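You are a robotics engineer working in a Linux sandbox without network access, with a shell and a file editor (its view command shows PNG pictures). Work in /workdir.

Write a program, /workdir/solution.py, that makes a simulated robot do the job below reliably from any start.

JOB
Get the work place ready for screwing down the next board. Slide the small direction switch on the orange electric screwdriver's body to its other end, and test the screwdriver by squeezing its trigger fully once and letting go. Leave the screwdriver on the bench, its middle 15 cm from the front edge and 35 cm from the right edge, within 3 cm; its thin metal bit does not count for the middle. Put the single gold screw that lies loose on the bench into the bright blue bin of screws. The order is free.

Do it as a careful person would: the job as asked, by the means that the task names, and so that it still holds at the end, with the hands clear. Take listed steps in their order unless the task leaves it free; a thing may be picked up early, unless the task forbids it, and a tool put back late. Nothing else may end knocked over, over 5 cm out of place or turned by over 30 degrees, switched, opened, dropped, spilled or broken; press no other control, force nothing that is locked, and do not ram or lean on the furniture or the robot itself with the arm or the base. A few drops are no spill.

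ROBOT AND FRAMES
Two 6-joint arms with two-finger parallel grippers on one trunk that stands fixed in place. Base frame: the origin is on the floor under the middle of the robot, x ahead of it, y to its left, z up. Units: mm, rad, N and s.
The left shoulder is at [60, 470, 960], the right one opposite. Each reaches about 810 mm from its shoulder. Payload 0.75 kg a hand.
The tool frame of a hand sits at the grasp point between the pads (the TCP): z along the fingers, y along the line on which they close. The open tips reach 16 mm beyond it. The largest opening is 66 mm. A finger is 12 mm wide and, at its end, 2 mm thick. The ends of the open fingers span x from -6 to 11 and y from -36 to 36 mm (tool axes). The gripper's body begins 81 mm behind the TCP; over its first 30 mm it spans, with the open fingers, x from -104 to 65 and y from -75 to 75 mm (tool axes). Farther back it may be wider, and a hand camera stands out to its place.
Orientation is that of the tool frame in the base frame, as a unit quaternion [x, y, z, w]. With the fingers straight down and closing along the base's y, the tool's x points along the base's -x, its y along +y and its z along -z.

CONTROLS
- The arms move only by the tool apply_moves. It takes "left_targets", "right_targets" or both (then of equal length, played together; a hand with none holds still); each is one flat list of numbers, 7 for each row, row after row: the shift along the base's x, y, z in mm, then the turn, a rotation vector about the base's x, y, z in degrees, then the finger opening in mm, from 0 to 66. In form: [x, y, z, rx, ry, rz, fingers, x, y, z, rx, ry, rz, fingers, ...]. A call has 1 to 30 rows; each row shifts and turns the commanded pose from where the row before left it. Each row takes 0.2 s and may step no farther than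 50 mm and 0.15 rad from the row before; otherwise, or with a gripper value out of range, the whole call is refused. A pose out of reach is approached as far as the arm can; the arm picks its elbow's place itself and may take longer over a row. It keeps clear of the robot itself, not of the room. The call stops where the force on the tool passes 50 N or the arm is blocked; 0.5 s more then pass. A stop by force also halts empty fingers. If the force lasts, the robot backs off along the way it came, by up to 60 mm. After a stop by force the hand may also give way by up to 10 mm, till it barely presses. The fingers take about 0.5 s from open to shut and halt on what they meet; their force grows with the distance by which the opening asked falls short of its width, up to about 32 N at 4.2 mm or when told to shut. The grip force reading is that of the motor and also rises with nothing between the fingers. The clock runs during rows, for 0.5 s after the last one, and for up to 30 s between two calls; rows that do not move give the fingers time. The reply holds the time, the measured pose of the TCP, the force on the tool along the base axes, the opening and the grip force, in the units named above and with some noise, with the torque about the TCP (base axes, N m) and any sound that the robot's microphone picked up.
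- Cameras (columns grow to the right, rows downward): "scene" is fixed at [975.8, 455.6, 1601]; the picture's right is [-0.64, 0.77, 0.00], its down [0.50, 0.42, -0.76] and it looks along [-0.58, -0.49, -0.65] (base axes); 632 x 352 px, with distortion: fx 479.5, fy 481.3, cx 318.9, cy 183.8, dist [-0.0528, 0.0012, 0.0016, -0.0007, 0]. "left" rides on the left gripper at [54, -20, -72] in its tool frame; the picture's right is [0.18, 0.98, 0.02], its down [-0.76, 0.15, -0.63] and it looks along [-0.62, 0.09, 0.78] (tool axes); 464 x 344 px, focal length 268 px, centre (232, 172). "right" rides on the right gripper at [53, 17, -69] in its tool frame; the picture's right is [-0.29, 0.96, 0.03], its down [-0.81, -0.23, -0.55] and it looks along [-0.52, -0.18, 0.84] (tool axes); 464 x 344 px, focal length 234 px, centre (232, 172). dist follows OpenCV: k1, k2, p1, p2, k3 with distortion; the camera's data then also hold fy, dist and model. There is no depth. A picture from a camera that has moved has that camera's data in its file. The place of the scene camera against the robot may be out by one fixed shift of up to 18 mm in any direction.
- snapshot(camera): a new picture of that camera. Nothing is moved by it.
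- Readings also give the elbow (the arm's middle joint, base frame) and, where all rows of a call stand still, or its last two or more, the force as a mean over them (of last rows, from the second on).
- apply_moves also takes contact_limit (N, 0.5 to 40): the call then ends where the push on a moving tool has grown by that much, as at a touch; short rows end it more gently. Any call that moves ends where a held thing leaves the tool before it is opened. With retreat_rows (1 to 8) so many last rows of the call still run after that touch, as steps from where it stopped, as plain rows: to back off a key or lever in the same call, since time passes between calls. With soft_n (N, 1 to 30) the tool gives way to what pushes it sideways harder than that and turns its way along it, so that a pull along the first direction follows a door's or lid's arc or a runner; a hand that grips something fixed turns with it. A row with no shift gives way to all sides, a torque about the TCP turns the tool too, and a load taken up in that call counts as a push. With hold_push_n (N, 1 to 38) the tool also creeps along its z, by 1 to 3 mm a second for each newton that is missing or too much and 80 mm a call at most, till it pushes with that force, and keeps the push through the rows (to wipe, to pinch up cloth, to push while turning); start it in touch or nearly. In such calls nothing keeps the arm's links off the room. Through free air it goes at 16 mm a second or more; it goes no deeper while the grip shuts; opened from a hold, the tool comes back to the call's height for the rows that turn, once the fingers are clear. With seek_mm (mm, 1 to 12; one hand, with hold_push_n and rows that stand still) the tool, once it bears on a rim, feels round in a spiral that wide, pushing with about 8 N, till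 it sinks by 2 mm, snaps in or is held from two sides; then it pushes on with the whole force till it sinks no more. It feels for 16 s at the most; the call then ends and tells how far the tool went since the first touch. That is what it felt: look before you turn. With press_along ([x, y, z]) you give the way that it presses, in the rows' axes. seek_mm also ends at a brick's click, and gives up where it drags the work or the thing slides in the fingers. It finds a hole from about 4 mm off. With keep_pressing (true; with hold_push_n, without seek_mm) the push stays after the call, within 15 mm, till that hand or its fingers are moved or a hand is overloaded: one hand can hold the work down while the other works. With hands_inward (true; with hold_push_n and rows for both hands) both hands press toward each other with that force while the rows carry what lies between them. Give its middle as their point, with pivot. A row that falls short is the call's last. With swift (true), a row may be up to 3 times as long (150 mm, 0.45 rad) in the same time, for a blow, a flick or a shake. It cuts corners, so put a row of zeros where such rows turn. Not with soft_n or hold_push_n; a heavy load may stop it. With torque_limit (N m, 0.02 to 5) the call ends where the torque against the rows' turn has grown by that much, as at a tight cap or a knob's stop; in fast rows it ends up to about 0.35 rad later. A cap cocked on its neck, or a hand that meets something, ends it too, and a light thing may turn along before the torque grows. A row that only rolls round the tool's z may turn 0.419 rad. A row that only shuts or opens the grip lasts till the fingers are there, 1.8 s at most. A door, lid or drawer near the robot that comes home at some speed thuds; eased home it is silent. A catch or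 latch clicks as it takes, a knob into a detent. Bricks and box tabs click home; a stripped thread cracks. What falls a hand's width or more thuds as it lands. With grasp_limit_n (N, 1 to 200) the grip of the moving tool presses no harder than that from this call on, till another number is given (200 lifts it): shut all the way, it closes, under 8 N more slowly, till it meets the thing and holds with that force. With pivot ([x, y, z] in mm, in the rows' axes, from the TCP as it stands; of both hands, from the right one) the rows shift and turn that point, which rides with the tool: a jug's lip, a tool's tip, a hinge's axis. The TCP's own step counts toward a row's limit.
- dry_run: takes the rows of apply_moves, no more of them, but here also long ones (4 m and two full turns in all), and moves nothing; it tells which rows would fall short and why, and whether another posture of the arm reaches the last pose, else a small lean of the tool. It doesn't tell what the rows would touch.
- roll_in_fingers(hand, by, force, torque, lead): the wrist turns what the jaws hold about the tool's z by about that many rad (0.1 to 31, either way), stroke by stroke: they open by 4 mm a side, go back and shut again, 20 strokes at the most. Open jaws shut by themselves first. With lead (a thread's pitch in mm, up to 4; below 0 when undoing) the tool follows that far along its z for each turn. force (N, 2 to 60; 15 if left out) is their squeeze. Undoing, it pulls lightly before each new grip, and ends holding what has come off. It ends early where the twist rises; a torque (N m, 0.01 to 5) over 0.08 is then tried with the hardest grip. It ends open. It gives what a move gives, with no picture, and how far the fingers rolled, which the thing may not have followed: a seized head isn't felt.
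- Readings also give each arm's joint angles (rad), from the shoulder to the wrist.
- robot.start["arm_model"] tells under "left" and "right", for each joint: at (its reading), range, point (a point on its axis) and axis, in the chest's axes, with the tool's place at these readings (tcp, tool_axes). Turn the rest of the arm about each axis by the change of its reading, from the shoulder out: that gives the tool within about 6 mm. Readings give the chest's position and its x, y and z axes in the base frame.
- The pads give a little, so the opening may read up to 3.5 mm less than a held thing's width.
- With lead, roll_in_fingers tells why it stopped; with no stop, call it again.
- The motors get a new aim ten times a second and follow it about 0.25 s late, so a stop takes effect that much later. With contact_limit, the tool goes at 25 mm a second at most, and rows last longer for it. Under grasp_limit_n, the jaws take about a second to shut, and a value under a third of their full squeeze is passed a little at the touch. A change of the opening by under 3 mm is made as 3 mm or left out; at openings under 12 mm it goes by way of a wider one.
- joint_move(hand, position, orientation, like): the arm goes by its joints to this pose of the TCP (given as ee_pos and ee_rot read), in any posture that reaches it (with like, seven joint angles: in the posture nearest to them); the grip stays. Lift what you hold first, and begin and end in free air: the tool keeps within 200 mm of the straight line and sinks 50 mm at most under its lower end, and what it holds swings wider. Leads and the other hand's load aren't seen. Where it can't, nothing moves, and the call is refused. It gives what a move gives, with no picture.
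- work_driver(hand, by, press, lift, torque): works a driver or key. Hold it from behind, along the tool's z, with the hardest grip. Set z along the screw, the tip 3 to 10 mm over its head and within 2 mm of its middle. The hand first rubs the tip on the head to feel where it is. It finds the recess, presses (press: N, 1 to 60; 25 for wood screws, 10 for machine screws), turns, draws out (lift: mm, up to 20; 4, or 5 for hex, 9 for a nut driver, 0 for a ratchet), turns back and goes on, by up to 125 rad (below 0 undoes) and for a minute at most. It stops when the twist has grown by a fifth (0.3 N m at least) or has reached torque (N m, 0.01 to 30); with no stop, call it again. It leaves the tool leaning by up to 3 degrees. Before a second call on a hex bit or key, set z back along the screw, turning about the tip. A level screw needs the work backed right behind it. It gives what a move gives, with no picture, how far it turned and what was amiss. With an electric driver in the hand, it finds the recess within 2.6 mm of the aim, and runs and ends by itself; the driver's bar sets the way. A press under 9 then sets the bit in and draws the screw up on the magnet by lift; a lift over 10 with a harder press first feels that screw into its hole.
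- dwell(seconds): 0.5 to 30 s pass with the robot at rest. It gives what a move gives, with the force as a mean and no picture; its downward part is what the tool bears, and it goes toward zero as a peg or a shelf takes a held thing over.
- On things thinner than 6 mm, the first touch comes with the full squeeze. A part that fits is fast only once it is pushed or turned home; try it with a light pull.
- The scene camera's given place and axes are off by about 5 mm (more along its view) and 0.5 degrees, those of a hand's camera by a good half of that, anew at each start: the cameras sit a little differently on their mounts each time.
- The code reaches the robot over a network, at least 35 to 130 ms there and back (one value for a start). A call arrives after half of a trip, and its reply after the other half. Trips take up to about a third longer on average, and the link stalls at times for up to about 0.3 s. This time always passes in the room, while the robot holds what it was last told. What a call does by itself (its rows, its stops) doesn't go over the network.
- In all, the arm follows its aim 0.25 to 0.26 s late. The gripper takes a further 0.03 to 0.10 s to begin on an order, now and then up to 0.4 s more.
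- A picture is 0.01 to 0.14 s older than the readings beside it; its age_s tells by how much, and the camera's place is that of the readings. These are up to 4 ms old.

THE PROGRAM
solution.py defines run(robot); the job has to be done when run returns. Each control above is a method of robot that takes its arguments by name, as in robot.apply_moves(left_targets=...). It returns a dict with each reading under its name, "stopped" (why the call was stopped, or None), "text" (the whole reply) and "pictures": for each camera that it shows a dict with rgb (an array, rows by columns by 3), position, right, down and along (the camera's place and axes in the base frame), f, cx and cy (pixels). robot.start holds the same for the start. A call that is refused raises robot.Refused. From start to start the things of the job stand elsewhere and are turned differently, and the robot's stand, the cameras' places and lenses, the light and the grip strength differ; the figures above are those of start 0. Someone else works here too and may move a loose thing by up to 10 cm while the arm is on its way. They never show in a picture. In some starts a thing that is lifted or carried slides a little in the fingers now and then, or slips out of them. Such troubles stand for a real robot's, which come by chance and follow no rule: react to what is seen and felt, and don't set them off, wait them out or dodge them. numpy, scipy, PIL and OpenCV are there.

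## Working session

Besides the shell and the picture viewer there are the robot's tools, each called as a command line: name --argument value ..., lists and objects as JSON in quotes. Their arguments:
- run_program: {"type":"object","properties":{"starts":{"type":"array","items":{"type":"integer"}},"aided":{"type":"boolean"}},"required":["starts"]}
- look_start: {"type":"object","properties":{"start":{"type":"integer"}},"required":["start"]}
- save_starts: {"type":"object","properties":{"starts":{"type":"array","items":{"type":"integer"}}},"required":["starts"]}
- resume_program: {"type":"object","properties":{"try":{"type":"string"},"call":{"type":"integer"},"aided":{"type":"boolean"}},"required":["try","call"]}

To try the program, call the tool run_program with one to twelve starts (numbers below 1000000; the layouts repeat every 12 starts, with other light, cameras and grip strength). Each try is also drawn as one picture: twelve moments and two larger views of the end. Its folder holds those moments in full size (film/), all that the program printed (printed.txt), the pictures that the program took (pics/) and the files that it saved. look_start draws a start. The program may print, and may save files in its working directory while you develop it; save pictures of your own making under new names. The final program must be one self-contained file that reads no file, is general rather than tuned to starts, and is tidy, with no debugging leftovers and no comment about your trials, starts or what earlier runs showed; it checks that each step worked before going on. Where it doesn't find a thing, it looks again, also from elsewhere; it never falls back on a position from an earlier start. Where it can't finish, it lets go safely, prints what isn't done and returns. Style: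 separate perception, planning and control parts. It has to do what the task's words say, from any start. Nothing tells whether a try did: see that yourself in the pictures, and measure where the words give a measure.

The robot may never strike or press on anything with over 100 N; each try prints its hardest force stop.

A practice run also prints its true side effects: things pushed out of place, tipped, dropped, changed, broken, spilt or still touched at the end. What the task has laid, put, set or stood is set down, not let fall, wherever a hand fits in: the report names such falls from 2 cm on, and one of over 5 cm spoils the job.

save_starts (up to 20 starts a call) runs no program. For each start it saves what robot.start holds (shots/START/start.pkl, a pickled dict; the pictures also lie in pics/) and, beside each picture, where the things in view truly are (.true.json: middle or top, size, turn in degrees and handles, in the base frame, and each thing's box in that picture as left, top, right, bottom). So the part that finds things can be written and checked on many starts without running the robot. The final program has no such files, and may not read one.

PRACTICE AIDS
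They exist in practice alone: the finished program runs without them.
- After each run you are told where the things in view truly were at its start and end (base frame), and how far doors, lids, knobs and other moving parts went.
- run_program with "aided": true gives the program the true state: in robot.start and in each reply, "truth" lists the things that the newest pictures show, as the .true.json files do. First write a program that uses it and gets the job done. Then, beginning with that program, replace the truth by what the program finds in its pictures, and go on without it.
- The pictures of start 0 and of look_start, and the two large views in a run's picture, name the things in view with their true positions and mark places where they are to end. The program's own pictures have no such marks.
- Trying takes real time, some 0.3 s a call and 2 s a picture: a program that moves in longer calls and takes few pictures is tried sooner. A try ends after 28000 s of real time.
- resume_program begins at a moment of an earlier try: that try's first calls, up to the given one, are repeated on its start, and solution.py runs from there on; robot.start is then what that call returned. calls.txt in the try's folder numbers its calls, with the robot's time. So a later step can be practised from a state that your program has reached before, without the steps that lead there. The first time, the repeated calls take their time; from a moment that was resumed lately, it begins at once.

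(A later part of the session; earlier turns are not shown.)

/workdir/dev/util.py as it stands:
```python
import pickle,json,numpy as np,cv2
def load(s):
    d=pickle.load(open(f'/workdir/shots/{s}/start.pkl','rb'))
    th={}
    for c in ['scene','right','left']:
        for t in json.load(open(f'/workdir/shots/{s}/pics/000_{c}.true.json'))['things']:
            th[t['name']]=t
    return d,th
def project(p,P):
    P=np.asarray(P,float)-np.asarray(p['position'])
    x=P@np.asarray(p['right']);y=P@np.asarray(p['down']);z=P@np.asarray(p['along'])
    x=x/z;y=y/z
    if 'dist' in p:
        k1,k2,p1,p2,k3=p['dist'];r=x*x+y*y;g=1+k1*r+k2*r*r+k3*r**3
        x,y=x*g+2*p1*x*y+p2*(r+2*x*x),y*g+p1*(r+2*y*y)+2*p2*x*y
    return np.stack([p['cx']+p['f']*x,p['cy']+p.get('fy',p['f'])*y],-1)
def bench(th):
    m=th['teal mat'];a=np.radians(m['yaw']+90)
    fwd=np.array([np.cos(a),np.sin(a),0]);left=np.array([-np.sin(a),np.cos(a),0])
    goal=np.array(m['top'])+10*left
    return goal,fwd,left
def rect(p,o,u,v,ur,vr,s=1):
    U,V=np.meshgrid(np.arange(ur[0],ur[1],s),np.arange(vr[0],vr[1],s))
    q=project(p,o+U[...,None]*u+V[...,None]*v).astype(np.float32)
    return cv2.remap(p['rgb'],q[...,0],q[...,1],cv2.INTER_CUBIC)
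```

View /workdir/pics/a.png

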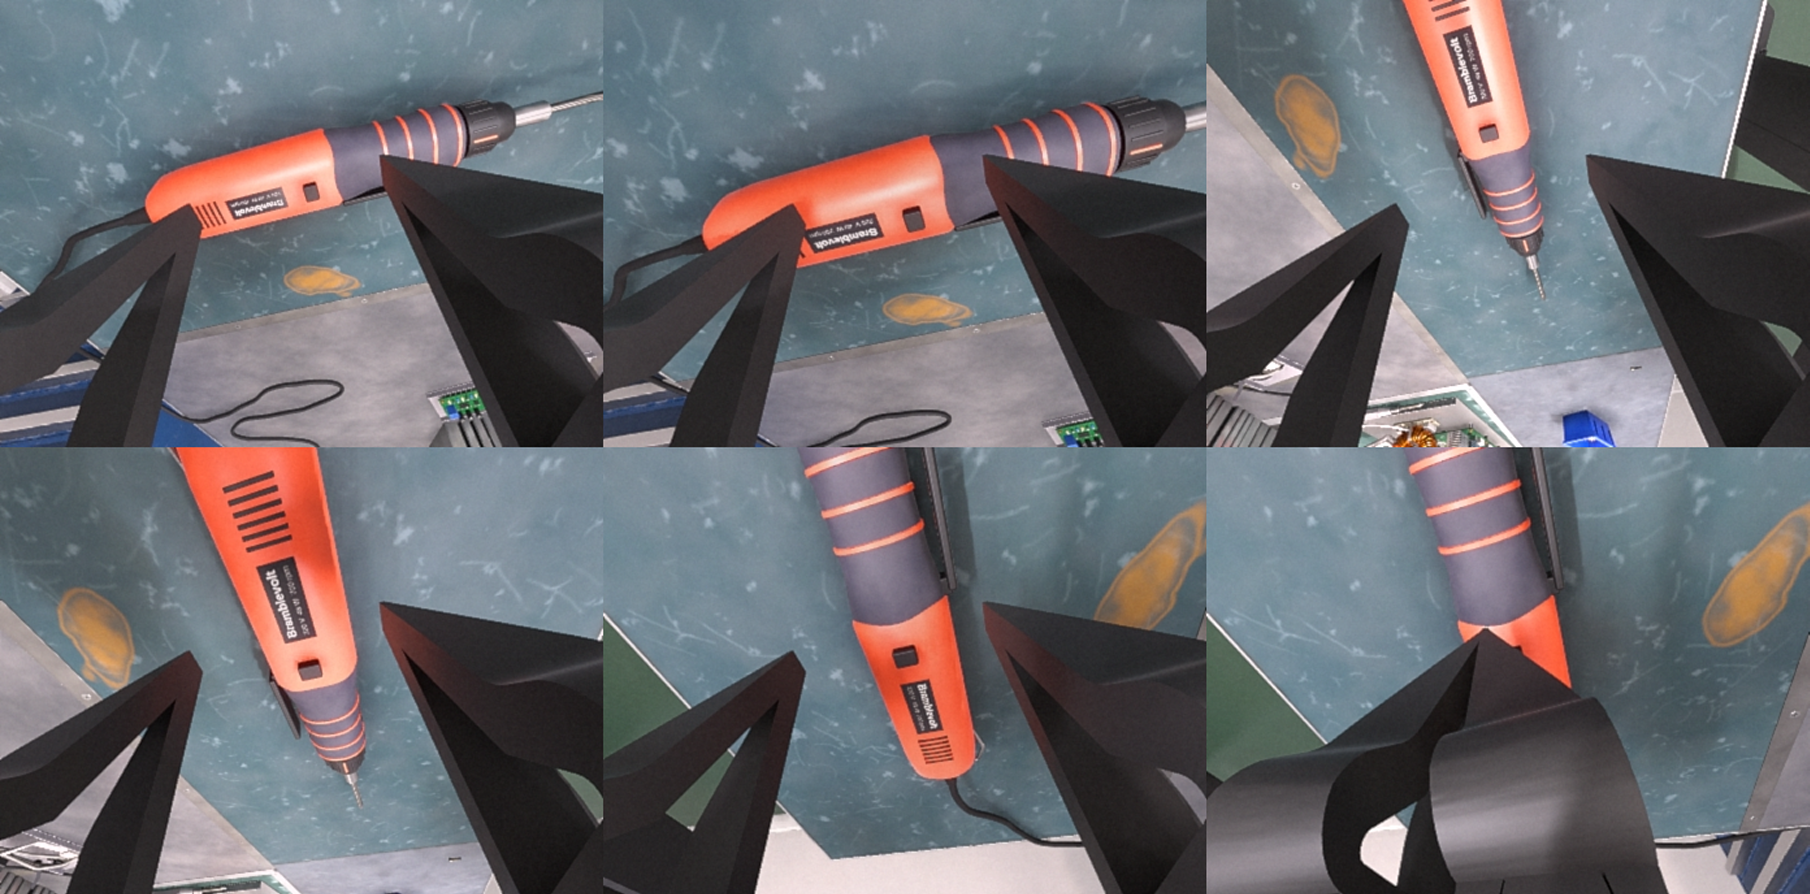

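View /workdir/pics/b.png

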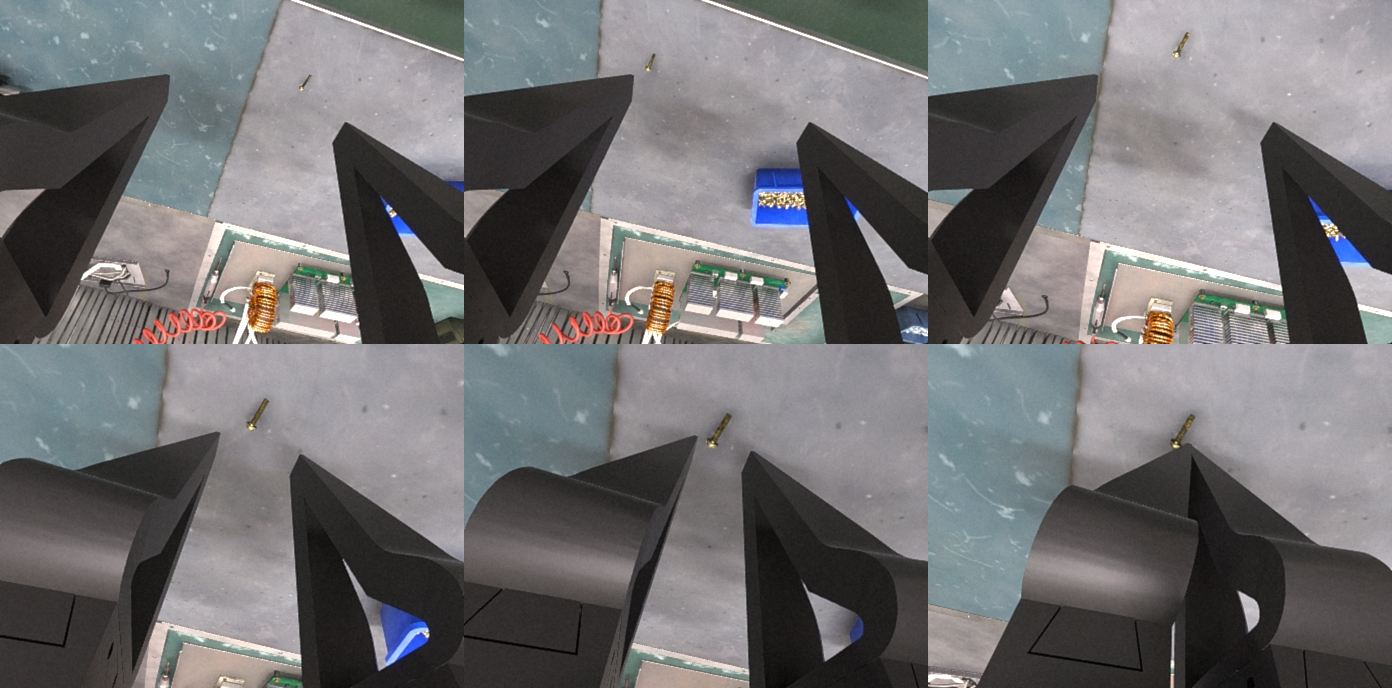

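```bash
cd /workdir; cat > solution.py <<'E'
import numpy as np, pickle, time, os
from scipy.spatial.transform import Rotation as Rot
DOWN=np.diag([-1.,1,-1])
def yawR(d,pitch=0): return Rot.from_euler('ZY',[d,pitch],degrees=True).as_matrix()@DOWN
def run(robot):
    log=[robot.start]; st={'r':robot.start}
    def pose(h): return np.array(st['r'][h+'_ee_pos']),Rot.from_quat(st['r'][h+'_ee_rot']).as_matrix()
    cmd={h:pose(h) for h in('left','right')}
    def go(h,p,R,f=66,step=30,**k):
        p0,R0=cmd[h]; d=np.array(p)-p0; w=Rot.from_matrix(R@R0.T).as_rotvec()
        n=int(max(1,np.ceil(np.linalg.norm(d)/step),np.ceil(np.linalg.norm(w)/.13)))
        rows=(list(d/n)+list(np.degrees(w)/n)+[f])*n+[0,0,0,0,0,0,f]*2
        r=robot.apply_moves(**{h+'_targets':[float(x) for x in rows]},**k); st['r']=r; cmd[h]=(np.array(p,float),R)
        if r['stopped']: print(r['stopped'])
        return r
    def snap(c):
        r=dict(st['r']); r.update(robot.snapshot(camera=c)); r['cmd']=dict(cmd); log.append(r); return r
    th={t['name']:t for t in robot.start['truth']}
    c=np.array(th['electric screwdriver']['centre']); yaw=th['electric screwdriver']['yaw']+90
    g=np.array(th['teal mat']['top'])
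    for dx,dy,dz,a,p in [(-100,-150,280,0,0),(-100,0,280,0,0),(0,-150,250,0,20),(0,0,250,0,20),(0,-100,250,-45,0),(0,-100,250,-90,0),(0,50,250,-90,0)]:
        go('right',g+[dx,dy,dz],yawR(yaw+a,p)); r=snap('right')
    for dx,dy,dz,a in [(0,0,120,-90),(0,-40,60,-90),(0,60,60,-90),(0,0,60,-90),(0,0,120,-45),(0,0,120,0),(0,0,60,0),(0,30,60,0),(0,0,60,0),(0,-30,60,0),(0,0,60,0),(-30,0,60,0),(0,0,60,0),(30,0,60,0),(0,0,60,0),(0,0,60,20),(0,0,60,0),(0,0,120,45),(0,0,120,90),(0,-40,60,90),(0,60,60,90)]:
        go('right',c+[dx,dy,dz+10],yawR(yaw+a)); r=snap('right')
    go('right',c+[-50,-100,200],yawR(0))
    for f in (66,40,20,0): go('right',c+[-50,-100,200],yawR(0),f); snap('right')
    s=g+Rot.from_euler('z',yaw,degrees=True).apply([-86,371,0])
    for dx,dy,dz,a,f in [(-50,-60,220,0,66),(-50,60,220,0,66),(50,60,220,0,66),(50,-60,220,0,66),(0,0,120,0,66),(0,0,120,30,66),(0,0,120,-30,66),(0,0,80,0,40),(0,0,70,0,20),(0,0,70,0,0)]:
        go('left',s+[dx,dy,dz],yawR(yaw+a),f); r=snap('left')
    pickle.dump(log,open('log.pkl','wb'))
E
```

```text
(no output)
```

run_program --starts '[0,2,7]' --aided true

```text
start 0: the program ran to its end; ended at 79 s after 85 calls; force stops 0; side effects: none; picture: runs/004_start0/film.png
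truly, at the start (base frame, mm): screwdriver trigger middle [585.0, -261.0, 804.0], turned to -0.0 degrees (shut 0.0, open 6.0); electric screwdriver middle [560.0, -306.0, 804.0], turned -93.0 degrees; teal mat top [542.0, -291.0, 782.0], turned -93.0 degrees; bright blue parts bin middle [474.0, 282.0, 805.0], turned -55.0 degrees; screwdriver bit middle [566.0, -164.0, 804.0], turned to -0.0 degrees (shut 0.0, open 360.0); torque ring middle [563.0, -205.0, 804.0], turned to -0.0 degrees (shut -60.0, open 60.0)
truly, at the end (base frame, mm): direction switch middle [557.0, -302.0, 828.0], slid to 0.0 (shut 0.0, open 9.0); screwdriver trigger middle [585.0, -261.0, 804.0], turned to -0.0 degrees (shut 0.0, open 6.0); electric screwdriver middle [560.0, -306.0, 804.0], turned -93.0 degrees; teal mat top [542.0, -291.0, 782.0], turned -93.0 degrees; thin stray screw middle [479.0, 85.0, 784.0], turned -93.0 degrees; bright blue parts bin middle [474.0, 282.0, 805.0], turned -55.0 degrees; torque ring middle [563.0, -205.0, 804.0], turned to -0.0 degrees (shut -60.0, open 60.0); screwdriver bit middle [566.0, -164.0, 804.0], turned to -0.0 degrees (shut 0.0, open 360.0); screwdriver cord middle [852.0, -541.0, 787.0]
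truly, parts that move: screwdriver trigger turns from 0 (shut) to 6 (open) degrees: -0 at the start, -0 to -0 on the way, -0 at the end; screwdriver bit turns from 0 (shut) to 360 (open) degrees: -0 at the start, -0 to -0 on the way, -0 at the end; torque ring turns from -60 (shut) to 60 (open) degrees: -0 at the start, -0 to -0 on the way, -0 at the end; direction switch slides from 0 (shut) to 9 (open) mm: 0 at the start, 0 to 0 on the way, 0 at the end; air screwdriver bit turns from 0 (shut) to 360 (open) degrees: 0 at the start, 0 to 0 on the way, 0 at the end

start 2: the program ran to its end; ended at 80 s after 85 calls; force stops 0; side effects: none; picture: runs/004_start2/film.png
truly, at the start (base frame, mm): screwdriver trigger middle [528.0, -270.0, 805.0], turned to -0.0 degrees (shut 0.0, open 6.0); electric screwdriver middle [502.0, -316.0, 805.0], turned -94.0 degrees; teal mat top [487.0, -248.0, 783.0], turned -94.0 degrees; thin stray screw middle [427.0, 128.0, 785.0], turned -94.0 degrees; bright blue parts bin middle [538.0, 333.0, 806.0], turned -75.0 degrees; torque ring middle [506.0, -215.0, 805.0], turned to 0.0 degrees (shut -60.0, open 60.0); screwdriver bit middle [509.0, -173.0, 805.0], turned to -0.0 degrees (shut 0.0, open 360.0)
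truly, at the end (base frame, mm): direction switch middle [500.0, -311.0, 829.0], slid to 0.0 (shut 0.0, open 9.0); screwdriver trigger middle [528.0, -270.0, 805.0], turned to -0.0 degrees (shut 0.0, open 6.0); electric screwdriver middle [502.0, -316.0, 805.0], turned -94.0 degrees; teal mat top [487.0, -248.0, 783.0], turned -94.0 degrees; thin stray screw middle [427.0, 128.0, 785.0], turned -94.0 degrees; bright blue parts bin middle [538.0, 333.0, 806.0], turned -75.0 degrees; torque ring middle [506.0, -215.0, 805.0], turned to 0.0 degrees (shut -60.0, open 60.0); screwdriver bit middle [509.0, -173.0, 805.0], turned to -0.0 degrees (shut 0.0, open 360.0); air screwdriver bit middle [817.0, 101.0, 791.0], turned to 0.0 degrees (shut 0.0, open 360.0); screwdriver cord middle [781.0, -527.0, 786.0]; aluminium chassis plate middle [845.0, 303.0, 831.0], turned -91.0 degrees; power board middle [827.0, 327.0, 822.0], turned -91.0 degrees
truly, parts that move: screwdriver trigger turns from 0 (shut) to 6 (open) degrees: -0 at the start, -0 to -0 on the way, -0 at the end; torque ring turns from -60 (shut) to 60 (open) degrees: 0 at the start, 0 to 0 on the way, 0 at the end; screwdriver bit turns from 0 (shut) to 360 (open) degrees: -0 at the start, -0 to -0 on the way, -0 at the end; direction switch slides from 0 (shut) to 9 (open) mm: 0 at the start, 0 to 0 on the way, 0 at the end; air screwdriver bit turns from 0 (shut) to 360 (open) degrees: 0 at the start, 0 to 0 on the way, 0 at the end

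start 7: the program ran to its end; ended at 83 s after 85 calls; force stops 0; side effects: none; picture: runs/004_start7/film.png
truly, at the start (base frame, mm): direction switch middle [429.0, -135.0, 828.0], slid to 0.0 (shut 0.0, open 9.0); screwdriver trigger middle [452.0, -91.0, 804.0], turned to -0.0 degrees (shut 0.0, open 6.0); electric screwdriver middle [432.0, -139.0, 804.0], turned -87.0 degrees; teal mat top [387.0, -236.0, 782.0], turned -87.0 degrees; thin stray screw middle [282.0, 131.0, 784.0], turned -87.0 degrees; bright blue parts bin middle [309.0, 215.0, 805.0], turned -142.0 degrees; screwdriver bit middle [422.0, 3.0, 804.0], turned to -0.0 degrees (shut 0.0, open 360.0); torque ring middle [424.0, -39.0, 804.0], turned to -0.0 degrees (shut -60.0, open 60.0)
truly, at the end (base frame, mm): direction switch middle [429.0, -135.0, 828.0], slid to 0.0 (shut 0.0, open 9.0); screwdriver trigger middle [452.0, -91.0, 804.0], turned to -0.0 degrees (shut 0.0, open 6.0); electric screwdriver middle [432.0, -139.0, 804.0], turned -87.0 degrees; teal mat top [387.0, -236.0, 782.0], turned -87.0 degrees; thin stray screw middle [282.0, 131.0, 784.0], turned -87.0 degrees; bright blue parts bin middle [309.0, 215.0, 805.0], turned -142.0 degrees; screwdriver bit middle [422.0, 3.0, 804.0], turned to -0.0 degrees (shut 0.0, open 360.0); torque ring middle [424.0, -39.0, 804.0], turned to -0.0 degrees (shut -60.0, open 60.0); screwdriver cord middle [700.0, -423.0, 787.0]
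truly, parts that move: direction switch slides from 0 (shut) to 9 (open) mm: 0 at the start, 0 to 0 on the way, 0 at the end; screwdriver trigger turns from 0 (shut) to 6 (open) degrees: -0 at the start, -0 to -0 on the way, -0 at the end; screwdriver bit turns from 0 (shut) to 360 (open) degrees: -0 at the start, -0 to -0 on the way, -0 at the end; torque ring turns from -60 (shut) to 60 (open) degrees: -0 at the start, -0 to -0 on the way, -0 at the end; air screwdriver bit turns from 0 (shut) to 360 (open) degrees: 0 at the start, 0 to 0 on the way, 0 at the end; air screwdriver lever turns from 0 (shut) to 6 (open) degrees: -0 at the start, -0 to -0 on the way, -0 at the end
```

```bash
cd /workdir; cat > dev/ba0.py <<'E'
import sys,pickle,numpy as np,cv2,time
from scipy.spatial.transform import Rotation as Rot
from scipy.optimize import least_squares
J6=[0,1,3,4,5,6]
def chain(m,q):
    R=np.eye(3);t=np.zeros(3);ax=[];pt=[]
    for i in J6:
        a=R@np.array(m['axis'][i]);a/=np.linalg.norm(a);p=R@np.array(m['point'][i])+t
        ax.append(a);pt.append(p)
        S=Rot.from_rotvec(a*(q[i]-m['at'][i])).as_matrix()
        R=S@R;t=S@(t-p)+p
    o=np.array([0,0,960.])
    return np.array(ax),np.array(pt)+o,R@np.array(m['tcp'])+t+o,R@np.array(m['tool_axes']).T
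class Pic:
    def __init__(s,p):
        s.rgb=p['rgb'];s.f=p['f'];s.c=np.array([p['cx'],p['cy']])-0.5
        U,_,V=np.linalg.svd(np.stack([p['right'],p['down'],p['along']],1));s.R0=U@V;s.t0=np.array(p['position'],float);s.R=s.R0;s.t=s.t0
    def project(s,P):
        X=(P-s.t)@s.R;z=np.maximum(X[...,2:],1e-3);return X[...,:2]/z*s.f+s.c
    def plane(s,px,z):
        d=np.concatenate([(px-s.c)/s.f,np.ones(px.shape[:-1]+(1,))],-1)@s.R.T
        return s.t+d*((z-s.t[2])/d[...,2:])
    def setd(s,d):
        R=s.R0;t=s.t0
        for a,p,x in list(zip(s.ax,s.pt,d))[::-1]:
            S=cv2.Rodrigues(a*x)[0];R=S@R;t=S@(t-p)+p
        s.R,s.t=R,t
def ortho(p,G):
    q=p.project(G).astype(np.float32)
    g=p.rgb.astype(np.float32);gr=np.log(g.mean(2)+10)
    hsv=cv2.cvtColor(cv2.GaussianBlur(p.rgb,(0,0),1.2),cv2.COLOR_RGB2HSV)
    bad=(hsv[...,2]<72)|(hsv[...,1]>130)
    bad=cv2.dilate(bad.astype(np.uint8),np.ones((9,9)))
    ok=cv2.remap(1-bad,q[...,0],q[...,1],cv2.INTER_NEAREST)>0
    d=G-p.t;r=np.linalg.norm(d,axis=-1);ok&=(-d[...,2]/r>0.55)
    im=cv2.remap(gr,q[...,0],q[...,1],cv2.INTER_LINEAR,borderMode=cv2.BORDER_REPLICATE)
    im=cv2.GaussianBlur(im,(0,0),1.2)-cv2.GaussianBlur(im,(0,0),5)
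    return im,ok
def match(A,B,G,S,h=16,step=28):
    a,oa=A;b,ob=B
    ok=cv2.erode(oa.astype(np.uint8),np.ones((2*h+1,2*h+1)))&cv2.erode(ob.astype(np.uint8),np.ones((2*h+1,2*h+1)))
    out=[]
    for y in range(h+S,a.shape[0]-h-S,step):
        for x in range(h+S,a.shape[1]-h-S,step):
            if not ok[y,x]: continue
            r=cv2.matchTemplate(b[y-h-S:y+h+S+1,x-h-S:x+h+S+1],a[y-h:y+h+1,x-h:x+h+1],cv2.TM_CCOEFF_NORMED)
            _,m,_,(i,j)=cv2.minMaxLoc(r)
            if m<0.6 or not(0<i<2*S and 0<j<2*S): continue
            r2=r.copy();r2[max(0,j-3):j+4,max(0,i-3):i+4]=0
            if r2.max()>m-0.12: continue
            dx=(r[j,i+1]-r[j,i-1])/(2*(2*m-r[j,i+1]-r[j,i-1]));dy=(r[j+1,i]-r[j-1,i])/(2*(2*m-r[j+1,i]-r[j-1,i]))
            out.append((x,y,x+i-S+dx,y+j-S+dy))
    return np.array(out).reshape(-1,4)
def solve(run,hand):
    L=pickle.load(open(f'/workdir/runs/{run}/log.pkl','rb'));m=L[0]['arm_model'][hand]
    th={t['name']:t for r in L for t in r['truth']};g=np.array(th['teal mat']['top']);z=g[2]
    P=[]
    for r in L:
        if hand in r['pictures']:
            p=Pic(r['pictures'][hand]);p.r=r;p.q=np.array(r[hand+'_joint angles']);p.ax,p.pt,tcp,_=chain(m,p.q);p.fk=tcp-r[hand+'_ee_pos'];P.append(p)
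    o=g+([-200,-380,0] if hand=='right' else [-200,50,0])
    X,Y=np.meshgrid(np.arange(420),np.arange(700 if hand=='right' else 600));G=o+np.stack([X,Y,0*X],-1)
    n=len(P);D=np.zeros((n,6))
    for S in (30,8,5):
        O=[ortho(p,G) for p in P];M=[]
        for i in range(n):
            for j in range(i):
                if i-j>2 and j>7: continue
                k=match(O[i],O[j],G,S)
                if len(k)<6: continue
                H,inl=cv2.estimateAffine2D(k[:,:2].copy(),k[:,2:].copy(),ransacReprojThreshold=3 if S>8 else 1.5);k=k[inl[:,0]>0]
                if len(k)<6: continue
                w=lambda u:o+np.c_[u,np.zeros(len(u))]
                M.append((i,j,P[i].project(w(k[:,:2])),P[j].project(w(k[:,2:]))))
        for it in range(6):
            H=np.zeros((6*n+6,6*n+6));b=np.zeros(6*n+6);rs=[]
            def jac(p,X):
                d=X-p.t;V=np.cross(p.ax[None],X[:,None]-p.pt[None]);V=V-d[:,None]*(V[...,2:]/d[:,None,2:]);return V[...,:2].transpose(0,2,1)
            for i,j,a,c in M:
                A=P[i].plane(a,z);B=P[j].plane(c,z);e=(A-B)[:,:2];r=np.linalg.norm(e,axis=1);rs+=list(r)
                w=1/0.4**2/(1+(r/(0.6 if it>2 else 10))**2)
                J=np.concatenate([jac(P[i],A),-jac(P[j],B)],2);ix=np.r_[6*i:6*i+6,6*j:6*j+6]
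                H[np.ix_(ix,ix)]+=np.einsum('n,nai,naj->ij',w,J,J);b[ix]-=np.einsum('n,nai,na->i',w,J,e)
                # keep the map from shrinking: errors are judged relative to camera height
                hh=np.r_[np.cross(P[i].ax,P[i].t-P[i].pt)[:,2],np.cross(P[j].ax,P[j].t-P[j].pt)[:,2]]/(P[i].t[2]+P[j].t[2]-2*z)
                b[ix]+=hh*np.sum(w*r*r)
            mu=D.mean(0)
            for i in range(n):
                for k in range(6):
                    u,v=6*i+k,6*n+k;w=1/[.002,.002,.002,.01,.01,.01][k]**2
                    H[u,u]+=w;H[v,v]+=w;H[u,v]-=w;H[v,u]-=w;b[u]-=w*(D[i,k]-mu[k]);b[v]+=w*(D[i,k]-mu[k])
            for k in range(6): w=1/[.01,.02,.02,.05,.05,.05][k]**2;H[6*n+k,6*n+k]+=w;b[6*n+k]-=w*mu[k]
            D+=np.linalg.solve(H,b)[:6*n].reshape(n,6)
            for p,d in zip(P,D):p.setd(d)
        print(S,len(M),len(rs),np.median(rs))
    cnt=np.zeros(n,int)
    for i,j,a,c in M: cnt[i]+=len(a);cnt[j]+=len(a)
    return P,D,cnt,th,O
if __name__=='__main__':
    np.set_printoptions(precision=2,suppress=True,linewidth=200,floatmode='fixed',sign=' ')
    hand=sys.argv[2]
    P,D,cnt,th,O=solve(sys.argv[1],hand)
    for i,(p,d,c) in enumerate(zip(P,D,cnt)):
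        e=np.array(p.r[hand+'_ee_pos']);dt=p.R@p.R0.T@(e-p.t0)+p.t-e
        print(i,c,p.q[J6],np.degrees(d),np.round(dt,1))
    pickle.dump((P,D,cnt,th),open(f'/workdir/dev/ba_{sys.argv[1]}_{hand}.pkl','wb'))
E
time python3 dev/ba0.py 004_start0 right
```

```text
30 230 4631 1014.8566113875662
8 0 0 nan
5 52 794 0.21881124472450747
0 0 [ 0.65 -0.09  1.32 -0.00  1.93  0.65] [ 0.00  0.22 -0.37  3.11 -0.70  5.43] [-3.20 10.40  0.90]
1 100 [ 0.08  0.06  1.49  0.01  1.60  0.13] [-0.04  0.24 -0.35  3.17 -0.75  5.40] [  3.30  11.10   0.50]
2 0 [ 0.43  0.20  1.31  0.00  1.63  0.48] [ 0.00  0.22 -0.37  3.11 -0.70  5.43] [-1.00 11.50  0.70]
3 87 [ 0.06  0.77  0.50  0.05  2.19  0.13] [ 0.05  0.22 -0.37  3.12 -0.77  5.57] [ 2.70  9.60 -0.50]
4 176 [ 0.15  0.80  0.45  0.09  2.20  0.24] [-0.04  0.19 -0.38  3.24 -0.75  5.45] [ 1.70  9.30  0.10]
5 31 [-0.02  0.43  1.13 -0.02  1.60  0.81] [-0.01  0.22 -0.37  3.07 -0.75  5.49] [  4.20  10.50   0.20]
6 63 [-0.02  0.43  1.11 -0.04  1.63  1.60] [ 0.03  0.21 -0.38  2.98 -0.68  5.49] [  4.00  10.50   0.10]
7 0 [ 0.30  0.50  0.96 -0.04  1.70  1.91] [ 0.00  0.22 -0.37  3.11 -0.70  5.43] [ 0.40 11.40 -0.10]
8 9 [ 0.16  0.52  1.24 -0.04  1.40  1.79] [-0.01  0.27 -0.36  2.92 -0.72  5.22] [ 2.30 10.40 -0.60]
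9 34 [ 0.08  0.56  1.38 -0.04  1.21  1.72] [ 0.03  0.21 -0.36  2.89 -0.79  5.50] [ 3.50 10.00 -0.20]
10 8 [ 0.28  0.62  1.29 -0.04  1.25  1.91] [-0.01  0.22 -0.37  3.02 -0.74  5.13] [ 1.20 10.60 -0.30]
11 22 [ 0.17  0.62  1.34 -0.04  1.22  1.80] [-0.01  0.22 -0.39  2.96 -0.74  5.42] [ 2.50 10.20 -0.30]
12 26 [ 0.15  0.54  1.29 -0.03  1.34  0.99] [ 0.02  0.24 -0.39  3.03 -0.77  5.46] [ 2.70 11.00 -0.20]
13 59 [ 0.14  0.53  1.29  0.00  1.33  0.19] [-0.02  0.21 -0.38  3.18 -0.74  5.44] [  2.70  11.00   0.40]
14 63 [ 0.14  0.56  1.39  0.00  1.17  0.19] [ 0.01  0.24 -0.40  3.15 -0.69  5.51] [  2.90  10.60   0.30]
15 7 [ 0.20  0.57  1.37  0.00  1.18  0.24] [ 0.02  0.20 -0.38  3.19 -0.66  5.41] [  2.10  11.00   0.60]
16 56 [ 0.14  0.57  1.38  0.00  1.17  0.19] [-0.01  0.23 -0.38  3.16 -0.72  5.46] [  2.80  10.50   0.20]
17 29 [ 0.08  0.57  1.40  0.00  1.16  0.13] [-0.01  0.23 -0.38  3.15 -0.73  5.44] [  3.50  10.30   0.10]
18 60 [ 0.14  0.57  1.40  0.00  1.16  0.19] [ 0.03  0.20 -0.34  3.12 -0.74  5.53] [  2.80  10.60   0.20]
19 19 [ 0.15  0.51  1.54  0.00  1.10  0.20] [ 0.03  0.11 -0.35  3.19 -0.65  5.40] [  2.70  10.60   1.00]
20 61 [ 0.15  0.55  1.40  0.00  1.17  0.20] [ 0.02  0.22 -0.40  3.09 -0.68  5.49] [  2.80  10.50   0.40]
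21 21 [ 0.14  0.65  1.22  0.00  1.25  0.18] [ 0.03  0.24 -0.36  3.08 -0.79  5.49] [  2.90  10.90   0.10]
22 59 [ 0.14  0.59  1.38  0.00  1.18  0.19] [ 0.00  0.20 -0.39  3.17 -0.71  5.44] [  2.90  10.70   0.40]
23 41 [ 0.14  0.59  1.38  0.02  1.18 -0.17] [ 0.05  0.21 -0.39  3.08 -0.66  5.54] [  2.70  10.70   0.40]
24 47 [ 0.14  0.59  1.39  0.00  1.17  0.19] [-0.02  0.17 -0.36  3.20 -0.68  5.44] [  2.70  10.60   0.50]
25 34 [ 0.13  0.54  1.28  0.03  1.35 -0.61] [ 0.01  0.20 -0.38  3.15 -0.64  5.52] [  2.60  11.10   0.70]
26 20 [ 0.13  0.54  1.24  0.04  1.39 -1.40] [ 0.01  0.22 -0.36  3.16 -0.55  5.46] [  2.20  11.20   0.60]
27 26 [ 0.05  0.57  1.36  0.04  1.22 -1.49] [-0.06  0.23 -0.36  3.19 -0.59  5.28] [  3.50  10.10   0.40]
28 0 [ 0.24  0.61  1.29  0.04  1.25 -1.30] [ 0.00  0.22 -0.37  3.11 -0.70  5.43] [  1.70  10.90   0.60]
29 84 [-0.07  0.30  1.41  0.02  1.45 -0.08] [-0.03  0.22 -0.34  3.16 -0.64  5.38] [  4.60  10.40   0.60]
30 126 [-0.07  0.30  1.41  0.02  1.45 -0.08] [-0.01  0.23 -0.37  3.16 -0.65  5.38] [  4.70  10.50   0.60]
31 128 [-0.07  0.30  1.41  0.02  1.45 -0.08] [ 0.05  0.23 -0.40  3.11 -0.61  5.46] [  4.70  10.70   0.80]
32 92 [-0.07  0.30  1.41  0.02  1.45 -0.08] [-0.00  0.22 -0.35  3.16 -0.66  5.38] [  4.70  10.50   0.60]
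numpy/_core/fromnumeric.py:3860: RuntimeWarning: Mean of empty slice.
  return _methods._mean(a, axis=axis, dtype=dtype,
numpy/_core/_methods.py:144: RuntimeWarning: invalid value encountered in scalar divide
  ret = ret.dtype.type(ret / rcount)

real	0m6.576s
user	0m6.482s
sys	0m0.337s
```

```bash
cd /workdir; python3 - <<'E'
s=open('dev/ba0.py').read()
a=s.index("            def jac(p,X):");b=s.index("            mu=D.mean(0)")
s=s[:a]+'''            for i,j,a,c in M:
                p,q=P[i],P[j];X=p.plane(a,z);d=X-p.t
                V=np.cross(p.ax[None],X[:,None]-p.pt[None]);V=V-d[:,None]*(V[...,2:]/d[:,None,2:])
                V=np.concatenate([V,-np.cross(q.ax[None],X[:,None]-q.pt[None])],1)@q.R
                C=(X-q.t)@q.R;J=((V[...,:2]-V[...,2:]*(C[:,None,:2]/C[:,None,2:]))*q.f/C[:,None,2:]).transpose(0,2,1)
                e=q.project(X)-c;r=np.linalg.norm(e,axis=1);rs+=list(r)
                w=1/0.4**2/(1+(r/(0.6 if it>2 else 10))**2);ix=np.r_[6*i:6*i+6,6*j:6*j+6]
                H[np.ix_(ix,ix)]+=np.einsum('n,nai,naj->ij',w,J,J);b[ix]-=np.einsum('n,nai,na->i',w,J,e)
'''+s[b:]
s=s.replace("if i-j>2 and j>7: continue","pass").replace("h=16,step=28","h=13,step=20").replace("<72","<60")
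s=s.replace("for i,(p,d,c) in enumerate(zip(P,D,cnt)):","for i,(p,d,c) in enumerate(zip(P[:30],D,cnt)):")
open('dev/ba0.py','w').write(s)
E
time python3 dev/ba0.py 004_start0 right;  python3 dev/ba0.py 004_start2 right | awk 'NR<=3 || NR%2==0'
```

```text
30 493 16968 0.240735417274617
8 513 20241 0.1580595748674073
5 513 20742 0.16086574310086243
0 1438 [ 0.65 -0.09  1.32 -0.00  1.93  0.65] [-0.18  0.11 -0.10  3.27 -1.06  5.39] [-2.50 10.30  0.20]
1 2075 [ 0.08  0.06  1.49  0.01  1.60  0.13] [-0.04  0.09  0.03  3.34 -1.16  5.43] [ 3.20 11.60 -0.40]
2 1691 [ 0.43  0.20  1.31  0.00  1.63  0.48] [-0.16  0.01 -0.01  3.36 -1.08  5.34] [-1.00 11.10  0.40]
3 2138 [ 0.06  0.77  0.50  0.05  2.19  0.13] [ 0.02  0.13 -0.14  3.35 -0.98  5.65] [ 2.90 10.10 -0.80]
4 2051 [ 0.15  0.80  0.45  0.09  2.20  0.24] [-0.01  0.10 -0.12  3.38 -0.99  5.60] [ 1.80 10.00 -0.30]
5 1665 [-0.02  0.43  1.13 -0.02  1.60  0.81] [ 0.06  0.26 -0.27  3.19 -1.01  5.52] [ 4.90 11.50 -0.70]
6 1401 [-0.02  0.43  1.11 -0.04  1.63  1.60] [ 0.10  0.26 -0.30  3.09 -0.92  5.55] [ 4.60 11.50 -0.80]
7 1751 [ 0.30  0.50  0.96 -0.04  1.70  1.91] [-0.04  0.22 -0.27  3.13 -0.86  5.45] [ 0.80 11.20 -0.70]
8 1731 [ 0.16  0.52  1.24 -0.04  1.40  1.79] [ 0.03  0.37 -0.49  3.11 -0.73  5.52] [ 2.70 11.50 -0.80]
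9 1197 [ 0.08  0.56  1.38 -0.04  1.21  1.72] [ 0.06  0.29 -0.40  3.05 -0.82  5.60] [ 3.60 10.80 -0.70]
10 576 [ 0.28  0.62  1.29 -0.04  1.25  1.91] [ 0.05  0.22 -0.31  3.05 -0.86  5.56] [ 1.10 11.20 -0.60]
11 781 [ 0.17  0.62  1.34 -0.04  1.22  1.80] [ 0.03  0.29 -0.47  3.12 -0.75  5.55] [ 2.70 11.00 -0.60]
12 1205 [ 0.15  0.54  1.29 -0.03  1.34  0.99] [ 0.04  0.17 -0.21  3.19 -1.02  5.53] [ 2.70 11.70 -0.50]
13 1525 [ 0.14  0.53  1.29  0.00  1.33  0.19] [-0.01  0.16 -0.23  3.36 -0.95  5.44] [  2.70  11.70   0.20]
14 1143 [ 0.14  0.56  1.39  0.00  1.17  0.19] [ 0.05  0.19 -0.28  3.33 -0.89  5.52] [  2.90  11.50   0.20]
15 950 [ 0.20  0.57  1.37  0.00  1.18  0.24] [ 0.01  0.15 -0.20  3.37 -0.98  5.46] [  2.30  11.50   0.20]
16 1111 [ 0.14  0.57  1.38  0.00  1.17  0.19] [ 0.03  0.19 -0.26  3.34 -0.95  5.48] [ 2.80 11.40 -0.00]
17 1112 [ 0.08  0.57  1.40  0.00  1.16  0.13] [-0.00  0.20 -0.24  3.42 -0.97  5.39] [ 3.60 11.20 -0.20]
18 1120 [ 0.14  0.57  1.40  0.00  1.16  0.19] [ 0.06  0.11 -0.11  3.31 -1.07  5.50] [ 2.70 11.50 -0.10]
19 897 [ 0.15  0.51  1.54  0.00  1.10  0.20] [ 0.05  0.10 -0.12  3.34 -1.08  5.40] [  2.80  11.20   0.10]
20 1138 [ 0.15  0.55  1.40  0.00  1.17  0.20] [ 0.04  0.12 -0.16  3.30 -1.02  5.47] [  2.70  11.30   0.20]
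21 886 [ 0.14  0.65  1.22  0.00  1.25  0.18] [ 0.04  0.19 -0.24  3.30 -0.99  5.50] [ 2.90 11.70 -0.00]
22 986 [ 0.14  0.59  1.38  0.00  1.18  0.19] [ 0.05  0.13 -0.17  3.33 -1.04  5.44] [  2.90  11.60   0.00]
23 762 [ 0.14  0.59  1.38  0.02  1.18 -0.17] [-0.00  0.13 -0.17  3.44 -0.97  5.37] [  2.70  11.40   0.20]
24 1003 [ 0.14  0.59  1.39  0.00  1.17  0.19] [ 0.01  0.09 -0.13  3.40 -1.04  5.42] [  2.70  11.40   0.10]
25 975 [ 0.13  0.54  1.28  0.03  1.35 -0.61] [-0.06  0.11 -0.15  3.48 -0.94  5.37] [  2.60  11.60   0.40]
26 920 [ 0.13  0.54  1.24  0.04  1.39 -1.40] [-0.10  0.12 -0.06  3.54 -0.92  5.30] [ 2.20 11.50 -0.00]
27 796 [ 0.05  0.57  1.36  0.04  1.22 -1.49] [-0.07  0.15 -0.16  3.51 -0.84  5.25] [  3.40  11.00   0.20]
28 188 [ 0.24  0.61  1.29  0.04  1.25 -1.30] [-0.07  0.11 -0.11  3.53 -0.89  5.24] [  1.10  11.50   0.30]
29 1667 [-0.07  0.30  1.41  0.02  1.45 -0.08] [ 0.00  0.10 -0.01  3.35 -1.10  5.45] [ 4.80 11.20 -0.10]
30 483 14092 0.19676253145794184
8 504 15605 0.12997164786089158
5 510 16714 0.13071271010965124
0 2046 [ 0.68  0.00  1.49  0.00  1.66  0.68] [-0.29  0.56  0.04  2.90 -1.69 -2.97] [ 0.30 10.80 -3.50]
2 2113 [ 0.59  0.11  1.41  0.00  1.61  0.66] [-0.19  0.54 -0.06  2.91 -1.59 -2.85] [ 0.60 11.10 -3.10]
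4 2099 [ 0.41  0.76  0.53  0.19  2.15  0.56] [-0.07  0.40 -0.16  3.03 -1.35 -2.59] [ 0.90  9.80 -2.10]
6 1424 [ 0.28  0.32  1.27 -0.01  1.59  1.93] [ 0.06  0.90 -0.83  2.43 -1.21 -2.64] [ 5.30 10.80 -2.80]
8 1086 [ 0.35  0.46  1.40 -0.02  1.33  2.00] [-0.03  0.89 -1.14  2.38 -0.89 -2.65] [ 5.00 10.00 -1.80]
10 543 [ 0.45  0.55  1.39 -0.02  1.21  2.10] [-0.22  0.82 -1.23  2.41 -0.64 -2.73] [ 4.30  8.70 -0.90]
12 1109 [ 0.34  0.45  1.42 -0.01  1.31  1.20] [ 0.06  0.70 -0.85  2.74 -1.08 -2.59] [ 3.90 11.60 -1.50]
14 559 [ 0.34  0.47  1.51  0.00  1.14  0.41] [ 0.05  0.45 -0.47  3.02 -1.11 -2.74] [ 2.40 11.30 -1.10]
16 520 [ 0.34  0.51  1.52  0.00  1.14  0.41] [ 0.05  0.39 -0.48  3.02 -1.02 -2.73] [ 2.10 11.20 -0.70]
18 540 [ 0.33  0.50  1.53  0.00  1.13  0.40] [ 0.11  0.46 -0.56  2.96 -1.00 -2.62] [ 2.40 11.60 -0.90]
20 565 [ 0.34  0.47  1.52  0.00  1.14  0.41] [ 0.07  0.39 -0.45  3.04 -1.02 -2.67] [ 1.90 11.40 -0.70]
22 525 [ 0.34  0.52  1.50  0.00  1.15  0.40] [ 0.07  0.46 -0.63  3.01 -0.90 -2.67] [ 2.40 11.50 -0.60]
24 529 [ 0.34  0.52  1.51  0.01  1.15  0.40] [ 0.11  0.44 -0.54  2.96 -1.01 -2.61] [ 2.30 11.60 -0.90]
26 779 [ 0.33  0.46  1.39  0.01  1.35 -1.17] [-0.33  0.30 -0.15  3.11 -0.68 -3.09] [ 0.30  8.40 -1.40]
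28 428 [ 0.44  0.56  1.38  0.01  1.23 -1.07] [-0.39  0.29 -0.23  3.18 -0.50 -3.24] [-0.50  7.60 -1.00]
real	0m18.733s
user	0m18.872s
sys	0m0.228s
```

```bash
cd /workdir; sed -i 's/return P,D,cnt,th,O/return P,D,cnt,th,M/; s/pickle.dump((P,D,cnt,th)/pickle.dump((P,D,cnt,th,O)/' dev/ba0.py; for r in 004_start0 004_start2 004_start7; do python3 dev/ba0.py $r right >/dev/null & python3 dev/ba0.py $r left | sed -n 3p; wait; done
cat > dev/ba1.py <<'E'
import sys;sys.path.insert(0,'/workdir/dev')
from ba0 import *
np.set_printoptions(precision=2,suppress=True,linewidth=200,floatmode='fixed',sign=' ')
for run in ('004_start0','004_start2','004_start7'):
  for hand in ('right','left'):
    P,D,cnt,th,M=pickle.load(open(f'/workdir/dev/ba_{run}_{hand}.pkl','rb'));z0=th['teal mat']['top'][2]
    M=[(i,j,a[::3],c[::3]) for i,j,a,c in M]
    def setp(x):
        for p in P:
            d=x[:6].copy();e=np.array(p.r[hand+'_ee_pos'])
            for k,s in ((1,12),(2,13),(4,14)): d[k]+=x[s]*np.cross(e-p.pt[k],[0,0,-1])@p.ax[k]/400
            p.setd(np.radians(d));p.t=p.t+p.R@x[9:12];p.R=p.R@cv2.Rodrigues(np.radians(x[6:9]))[0]
    sig=np.array([.5,.5,.5,3,3,3,.3,.3,.3,2,2,3,.5,.5,.5,10])
    def res(x):
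        setp(x);return np.concatenate([(P[j].project(P[i].plane(a,z0+x[15]))-c).ravel()/.5 for i,j,a,c in M]+[x/sig])
    x=np.zeros(16);x[:6]=np.degrees(D.mean(0))
    s=least_squares(res,x,loss='soft_l1');r=np.linalg.norm(s.fun[:-16].reshape(-1,2),axis=1)*.5
    print(run,hand,np.round(np.percentile(r,[50,90]),2),s.x[:6],s.x[6:9],s.x[9:12],s.x[12:]);setp(s.x)
    pickle.dump((P,s.x,th),open(f'/workdir/dev/fit_{run}_{hand}.pkl','wb'))
E
python3 dev/ba1.py
```

```text
5 54 1677 0.2539770903907574
5 52 2020 0.20411570947521068
5 49 1160 0.3035440762000179
004_start0 right [ 0.25  0.54] [ 0.00 -0.04 -0.17  3.18 -0.82  5.45] [-0.10  0.01  0.17] [ 0.57 -1.66  2.06] [ 0.01  0.11  0.20 -1.54]
004_start0 left [ 0.99  3.49] [-0.00  6.84 -4.59  0.07  2.69 -1.54] [-0.74 -0.88 -0.13] [  11.68 -175.72  206.91] [  -3.06    0.50   49.25 -277.19]
004_start2 right [ 0.21  0.49] [-0.00  0.08 -0.11  2.78 -0.68 -2.77] [-0.13  0.24  0.37] [ 2.01 -3.62  0.65] [ 0.00 -0.13  0.98 -3.27]
004_start2 left [ 0.31  0.68] [ 0.00 -0.98 -0.01  1.28 -1.00  0.75] [ 0.12  0.33 -0.03] [-4.24  4.08 -2.69] [ 0.46  0.71 -0.02  4.25]
004_start7 right [ 0.24  0.57] [ 0.00 -0.35  0.13  1.70  3.70  0.34] [ 0.07  0.28 -0.01] [-1.86  5.16  3.06] [ 0.19 -0.11 -0.71  3.04]
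004_start7 left [ 0.34  0.92] [-0.00  0.54  0.42 -3.10 -2.15 -3.33] [ 0.13  0.10  0.11] [ 1.83  0.14  3.21] [-0.18 -0.20 -0.60 -0.29]
```

```bash
cd /workdir; python3 - <<'E'
import sys;sys.path.insert(0,'/workdir/dev')
from util import *
from scipy.spatial.transform import Rotation as Rot
rows=[]
for h in ('right','left'):
  for side in (-1,1):
    out=[]
    for s in (1,2,4,5,8,10,11):
        d,th=load(s);p=d['pictures'][h];R=Rot.from_quat(d[h+'_ee_rot']).as_matrix();t=np.array(d[h+'_ee_pos'])
        P=np.array([[x,side*33,16] for x in(-6,0,6)]+[[0,side*33,0]])@R.T+t
        q=project(p,P);c=np.round(q[1]).astype(int)+[0,8];k=4;w=28
        im=cv2.resize(p['rgb'][c[1]-w:c[1]+w,c[0]-w:c[0]+w],None,fx=k,fy=k,interpolation=cv2.INTER_CUBIC)
        im=(255*(im/255)**.6).astype(np.uint8)
        for a in q: cv2.circle(im,tuple(np.round((a-c+w)*k).astype(int)),2,(255,0,0),-1)
        out.append(im)
    rows.append(np.hstack(out))
cv2.imwrite('/workdir/pics/a.png',np.vstack(rows)[...,::-1])
E
```

```text
(no output)
```

View /workdir/pics/a.png

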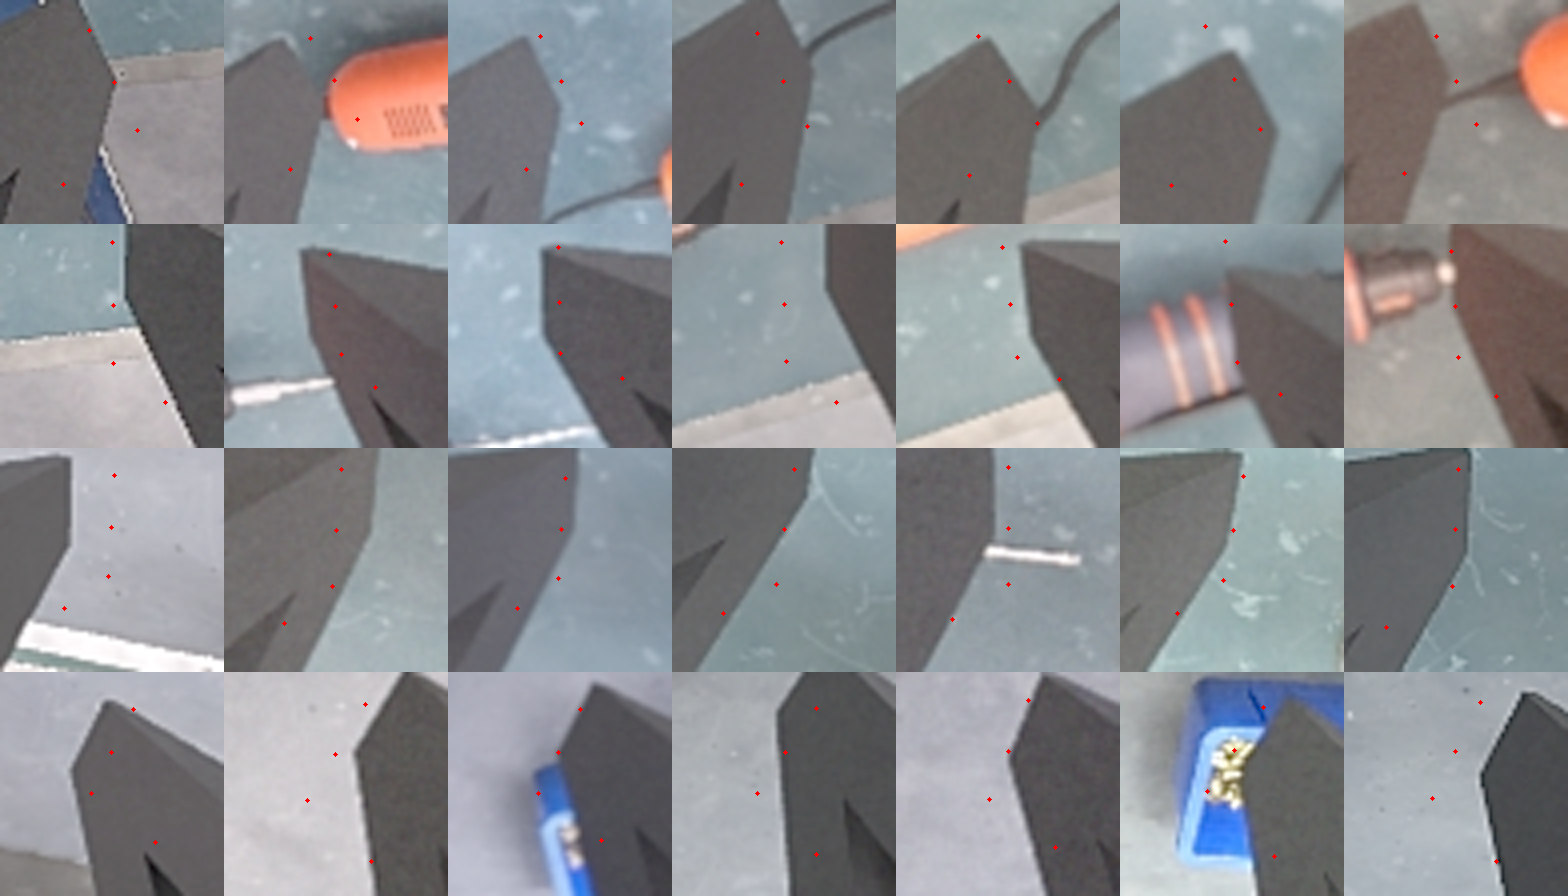

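save_starts --starts '[20,21,22,23,24,25,26,27,28,29,30,31,32,33,34,35,36,37,38,39]'

```text
shots/20: start.pkl, pics/000_scene.true.json, pics/000_right.true.json, pics/000_left.true.json
shots/21: start.pkl, pics/000_scene.true.json, pics/000_right.true.json, pics/000_left.true.json
shots/22: start.pkl, pics/000_scene.true.json, pics/000_right.true.json, pics/000_left.true.json
shots/23: start.pkl, pics/000_scene.true.json, pics/000_right.true.json, pics/000_left.true.json
shots/24: start.pkl, pics/000_scene.true.json, pics/000_right.true.json, pics/000_left.true.json
shots/25: start.pkl, pics/000_scene.true.json, pics/000_right.true.json, pics/000_left.true.json
shots/26: start.pkl, pics/000_scene.true.json, pics/000_right.true.json, pics/000_left.true.json
shots/27: start.pkl, pics/000_scene.true.json, pics/000_right.true.json, pics/000_left.true.json
shots/28: start.pkl, pics/000_scene.true.json, pics/000_right.true.json, pics/000_left.true.json
shots/29: start.pkl, pics/000_scene.true.json, pics/000_right.true.json, pics/000_left.true.json
shots/30: start.pkl, pics/000_scene.true.json, pics/000_right.true.json, pics/000_left.true.json
shots/31: start.pkl, pics/000_scene.true.json, pics/000_right.true.json, pics/000_left.true.json
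shots/32: start.pkl, pics/000_scene.true.json, pics/000_right.true.json, pics/000_left.true.json
shots/33: start.pkl, pics/000_scene.true.json, pics/000_right.true.json, pics/000_left.true.json
shots/34: start.pkl, pics/000_scene.true.json, pics/000_right.true.json, pics/000_left.true.json
shots/35: start.pkl, pics/000_scene.true.json, pics/000_right.true.json, pics/000_left.true.json
shots/36: start.pkl, pics/000_scene.true.json, pics/000_right.true.json, pics/000_left.true.json
shots/37: start.pkl, pics/000_scene.true.json, pics/000_right.true.json, pics/000_left.true.json
shots/38: start.pkl, pics/000_scene.true.json, pics/000_right.true.json, pics/000_left.true.json
shots/39: start.pkl, pics/000_scene.true.json, pics/000_right.true.json, pics/000_left.true.json
```

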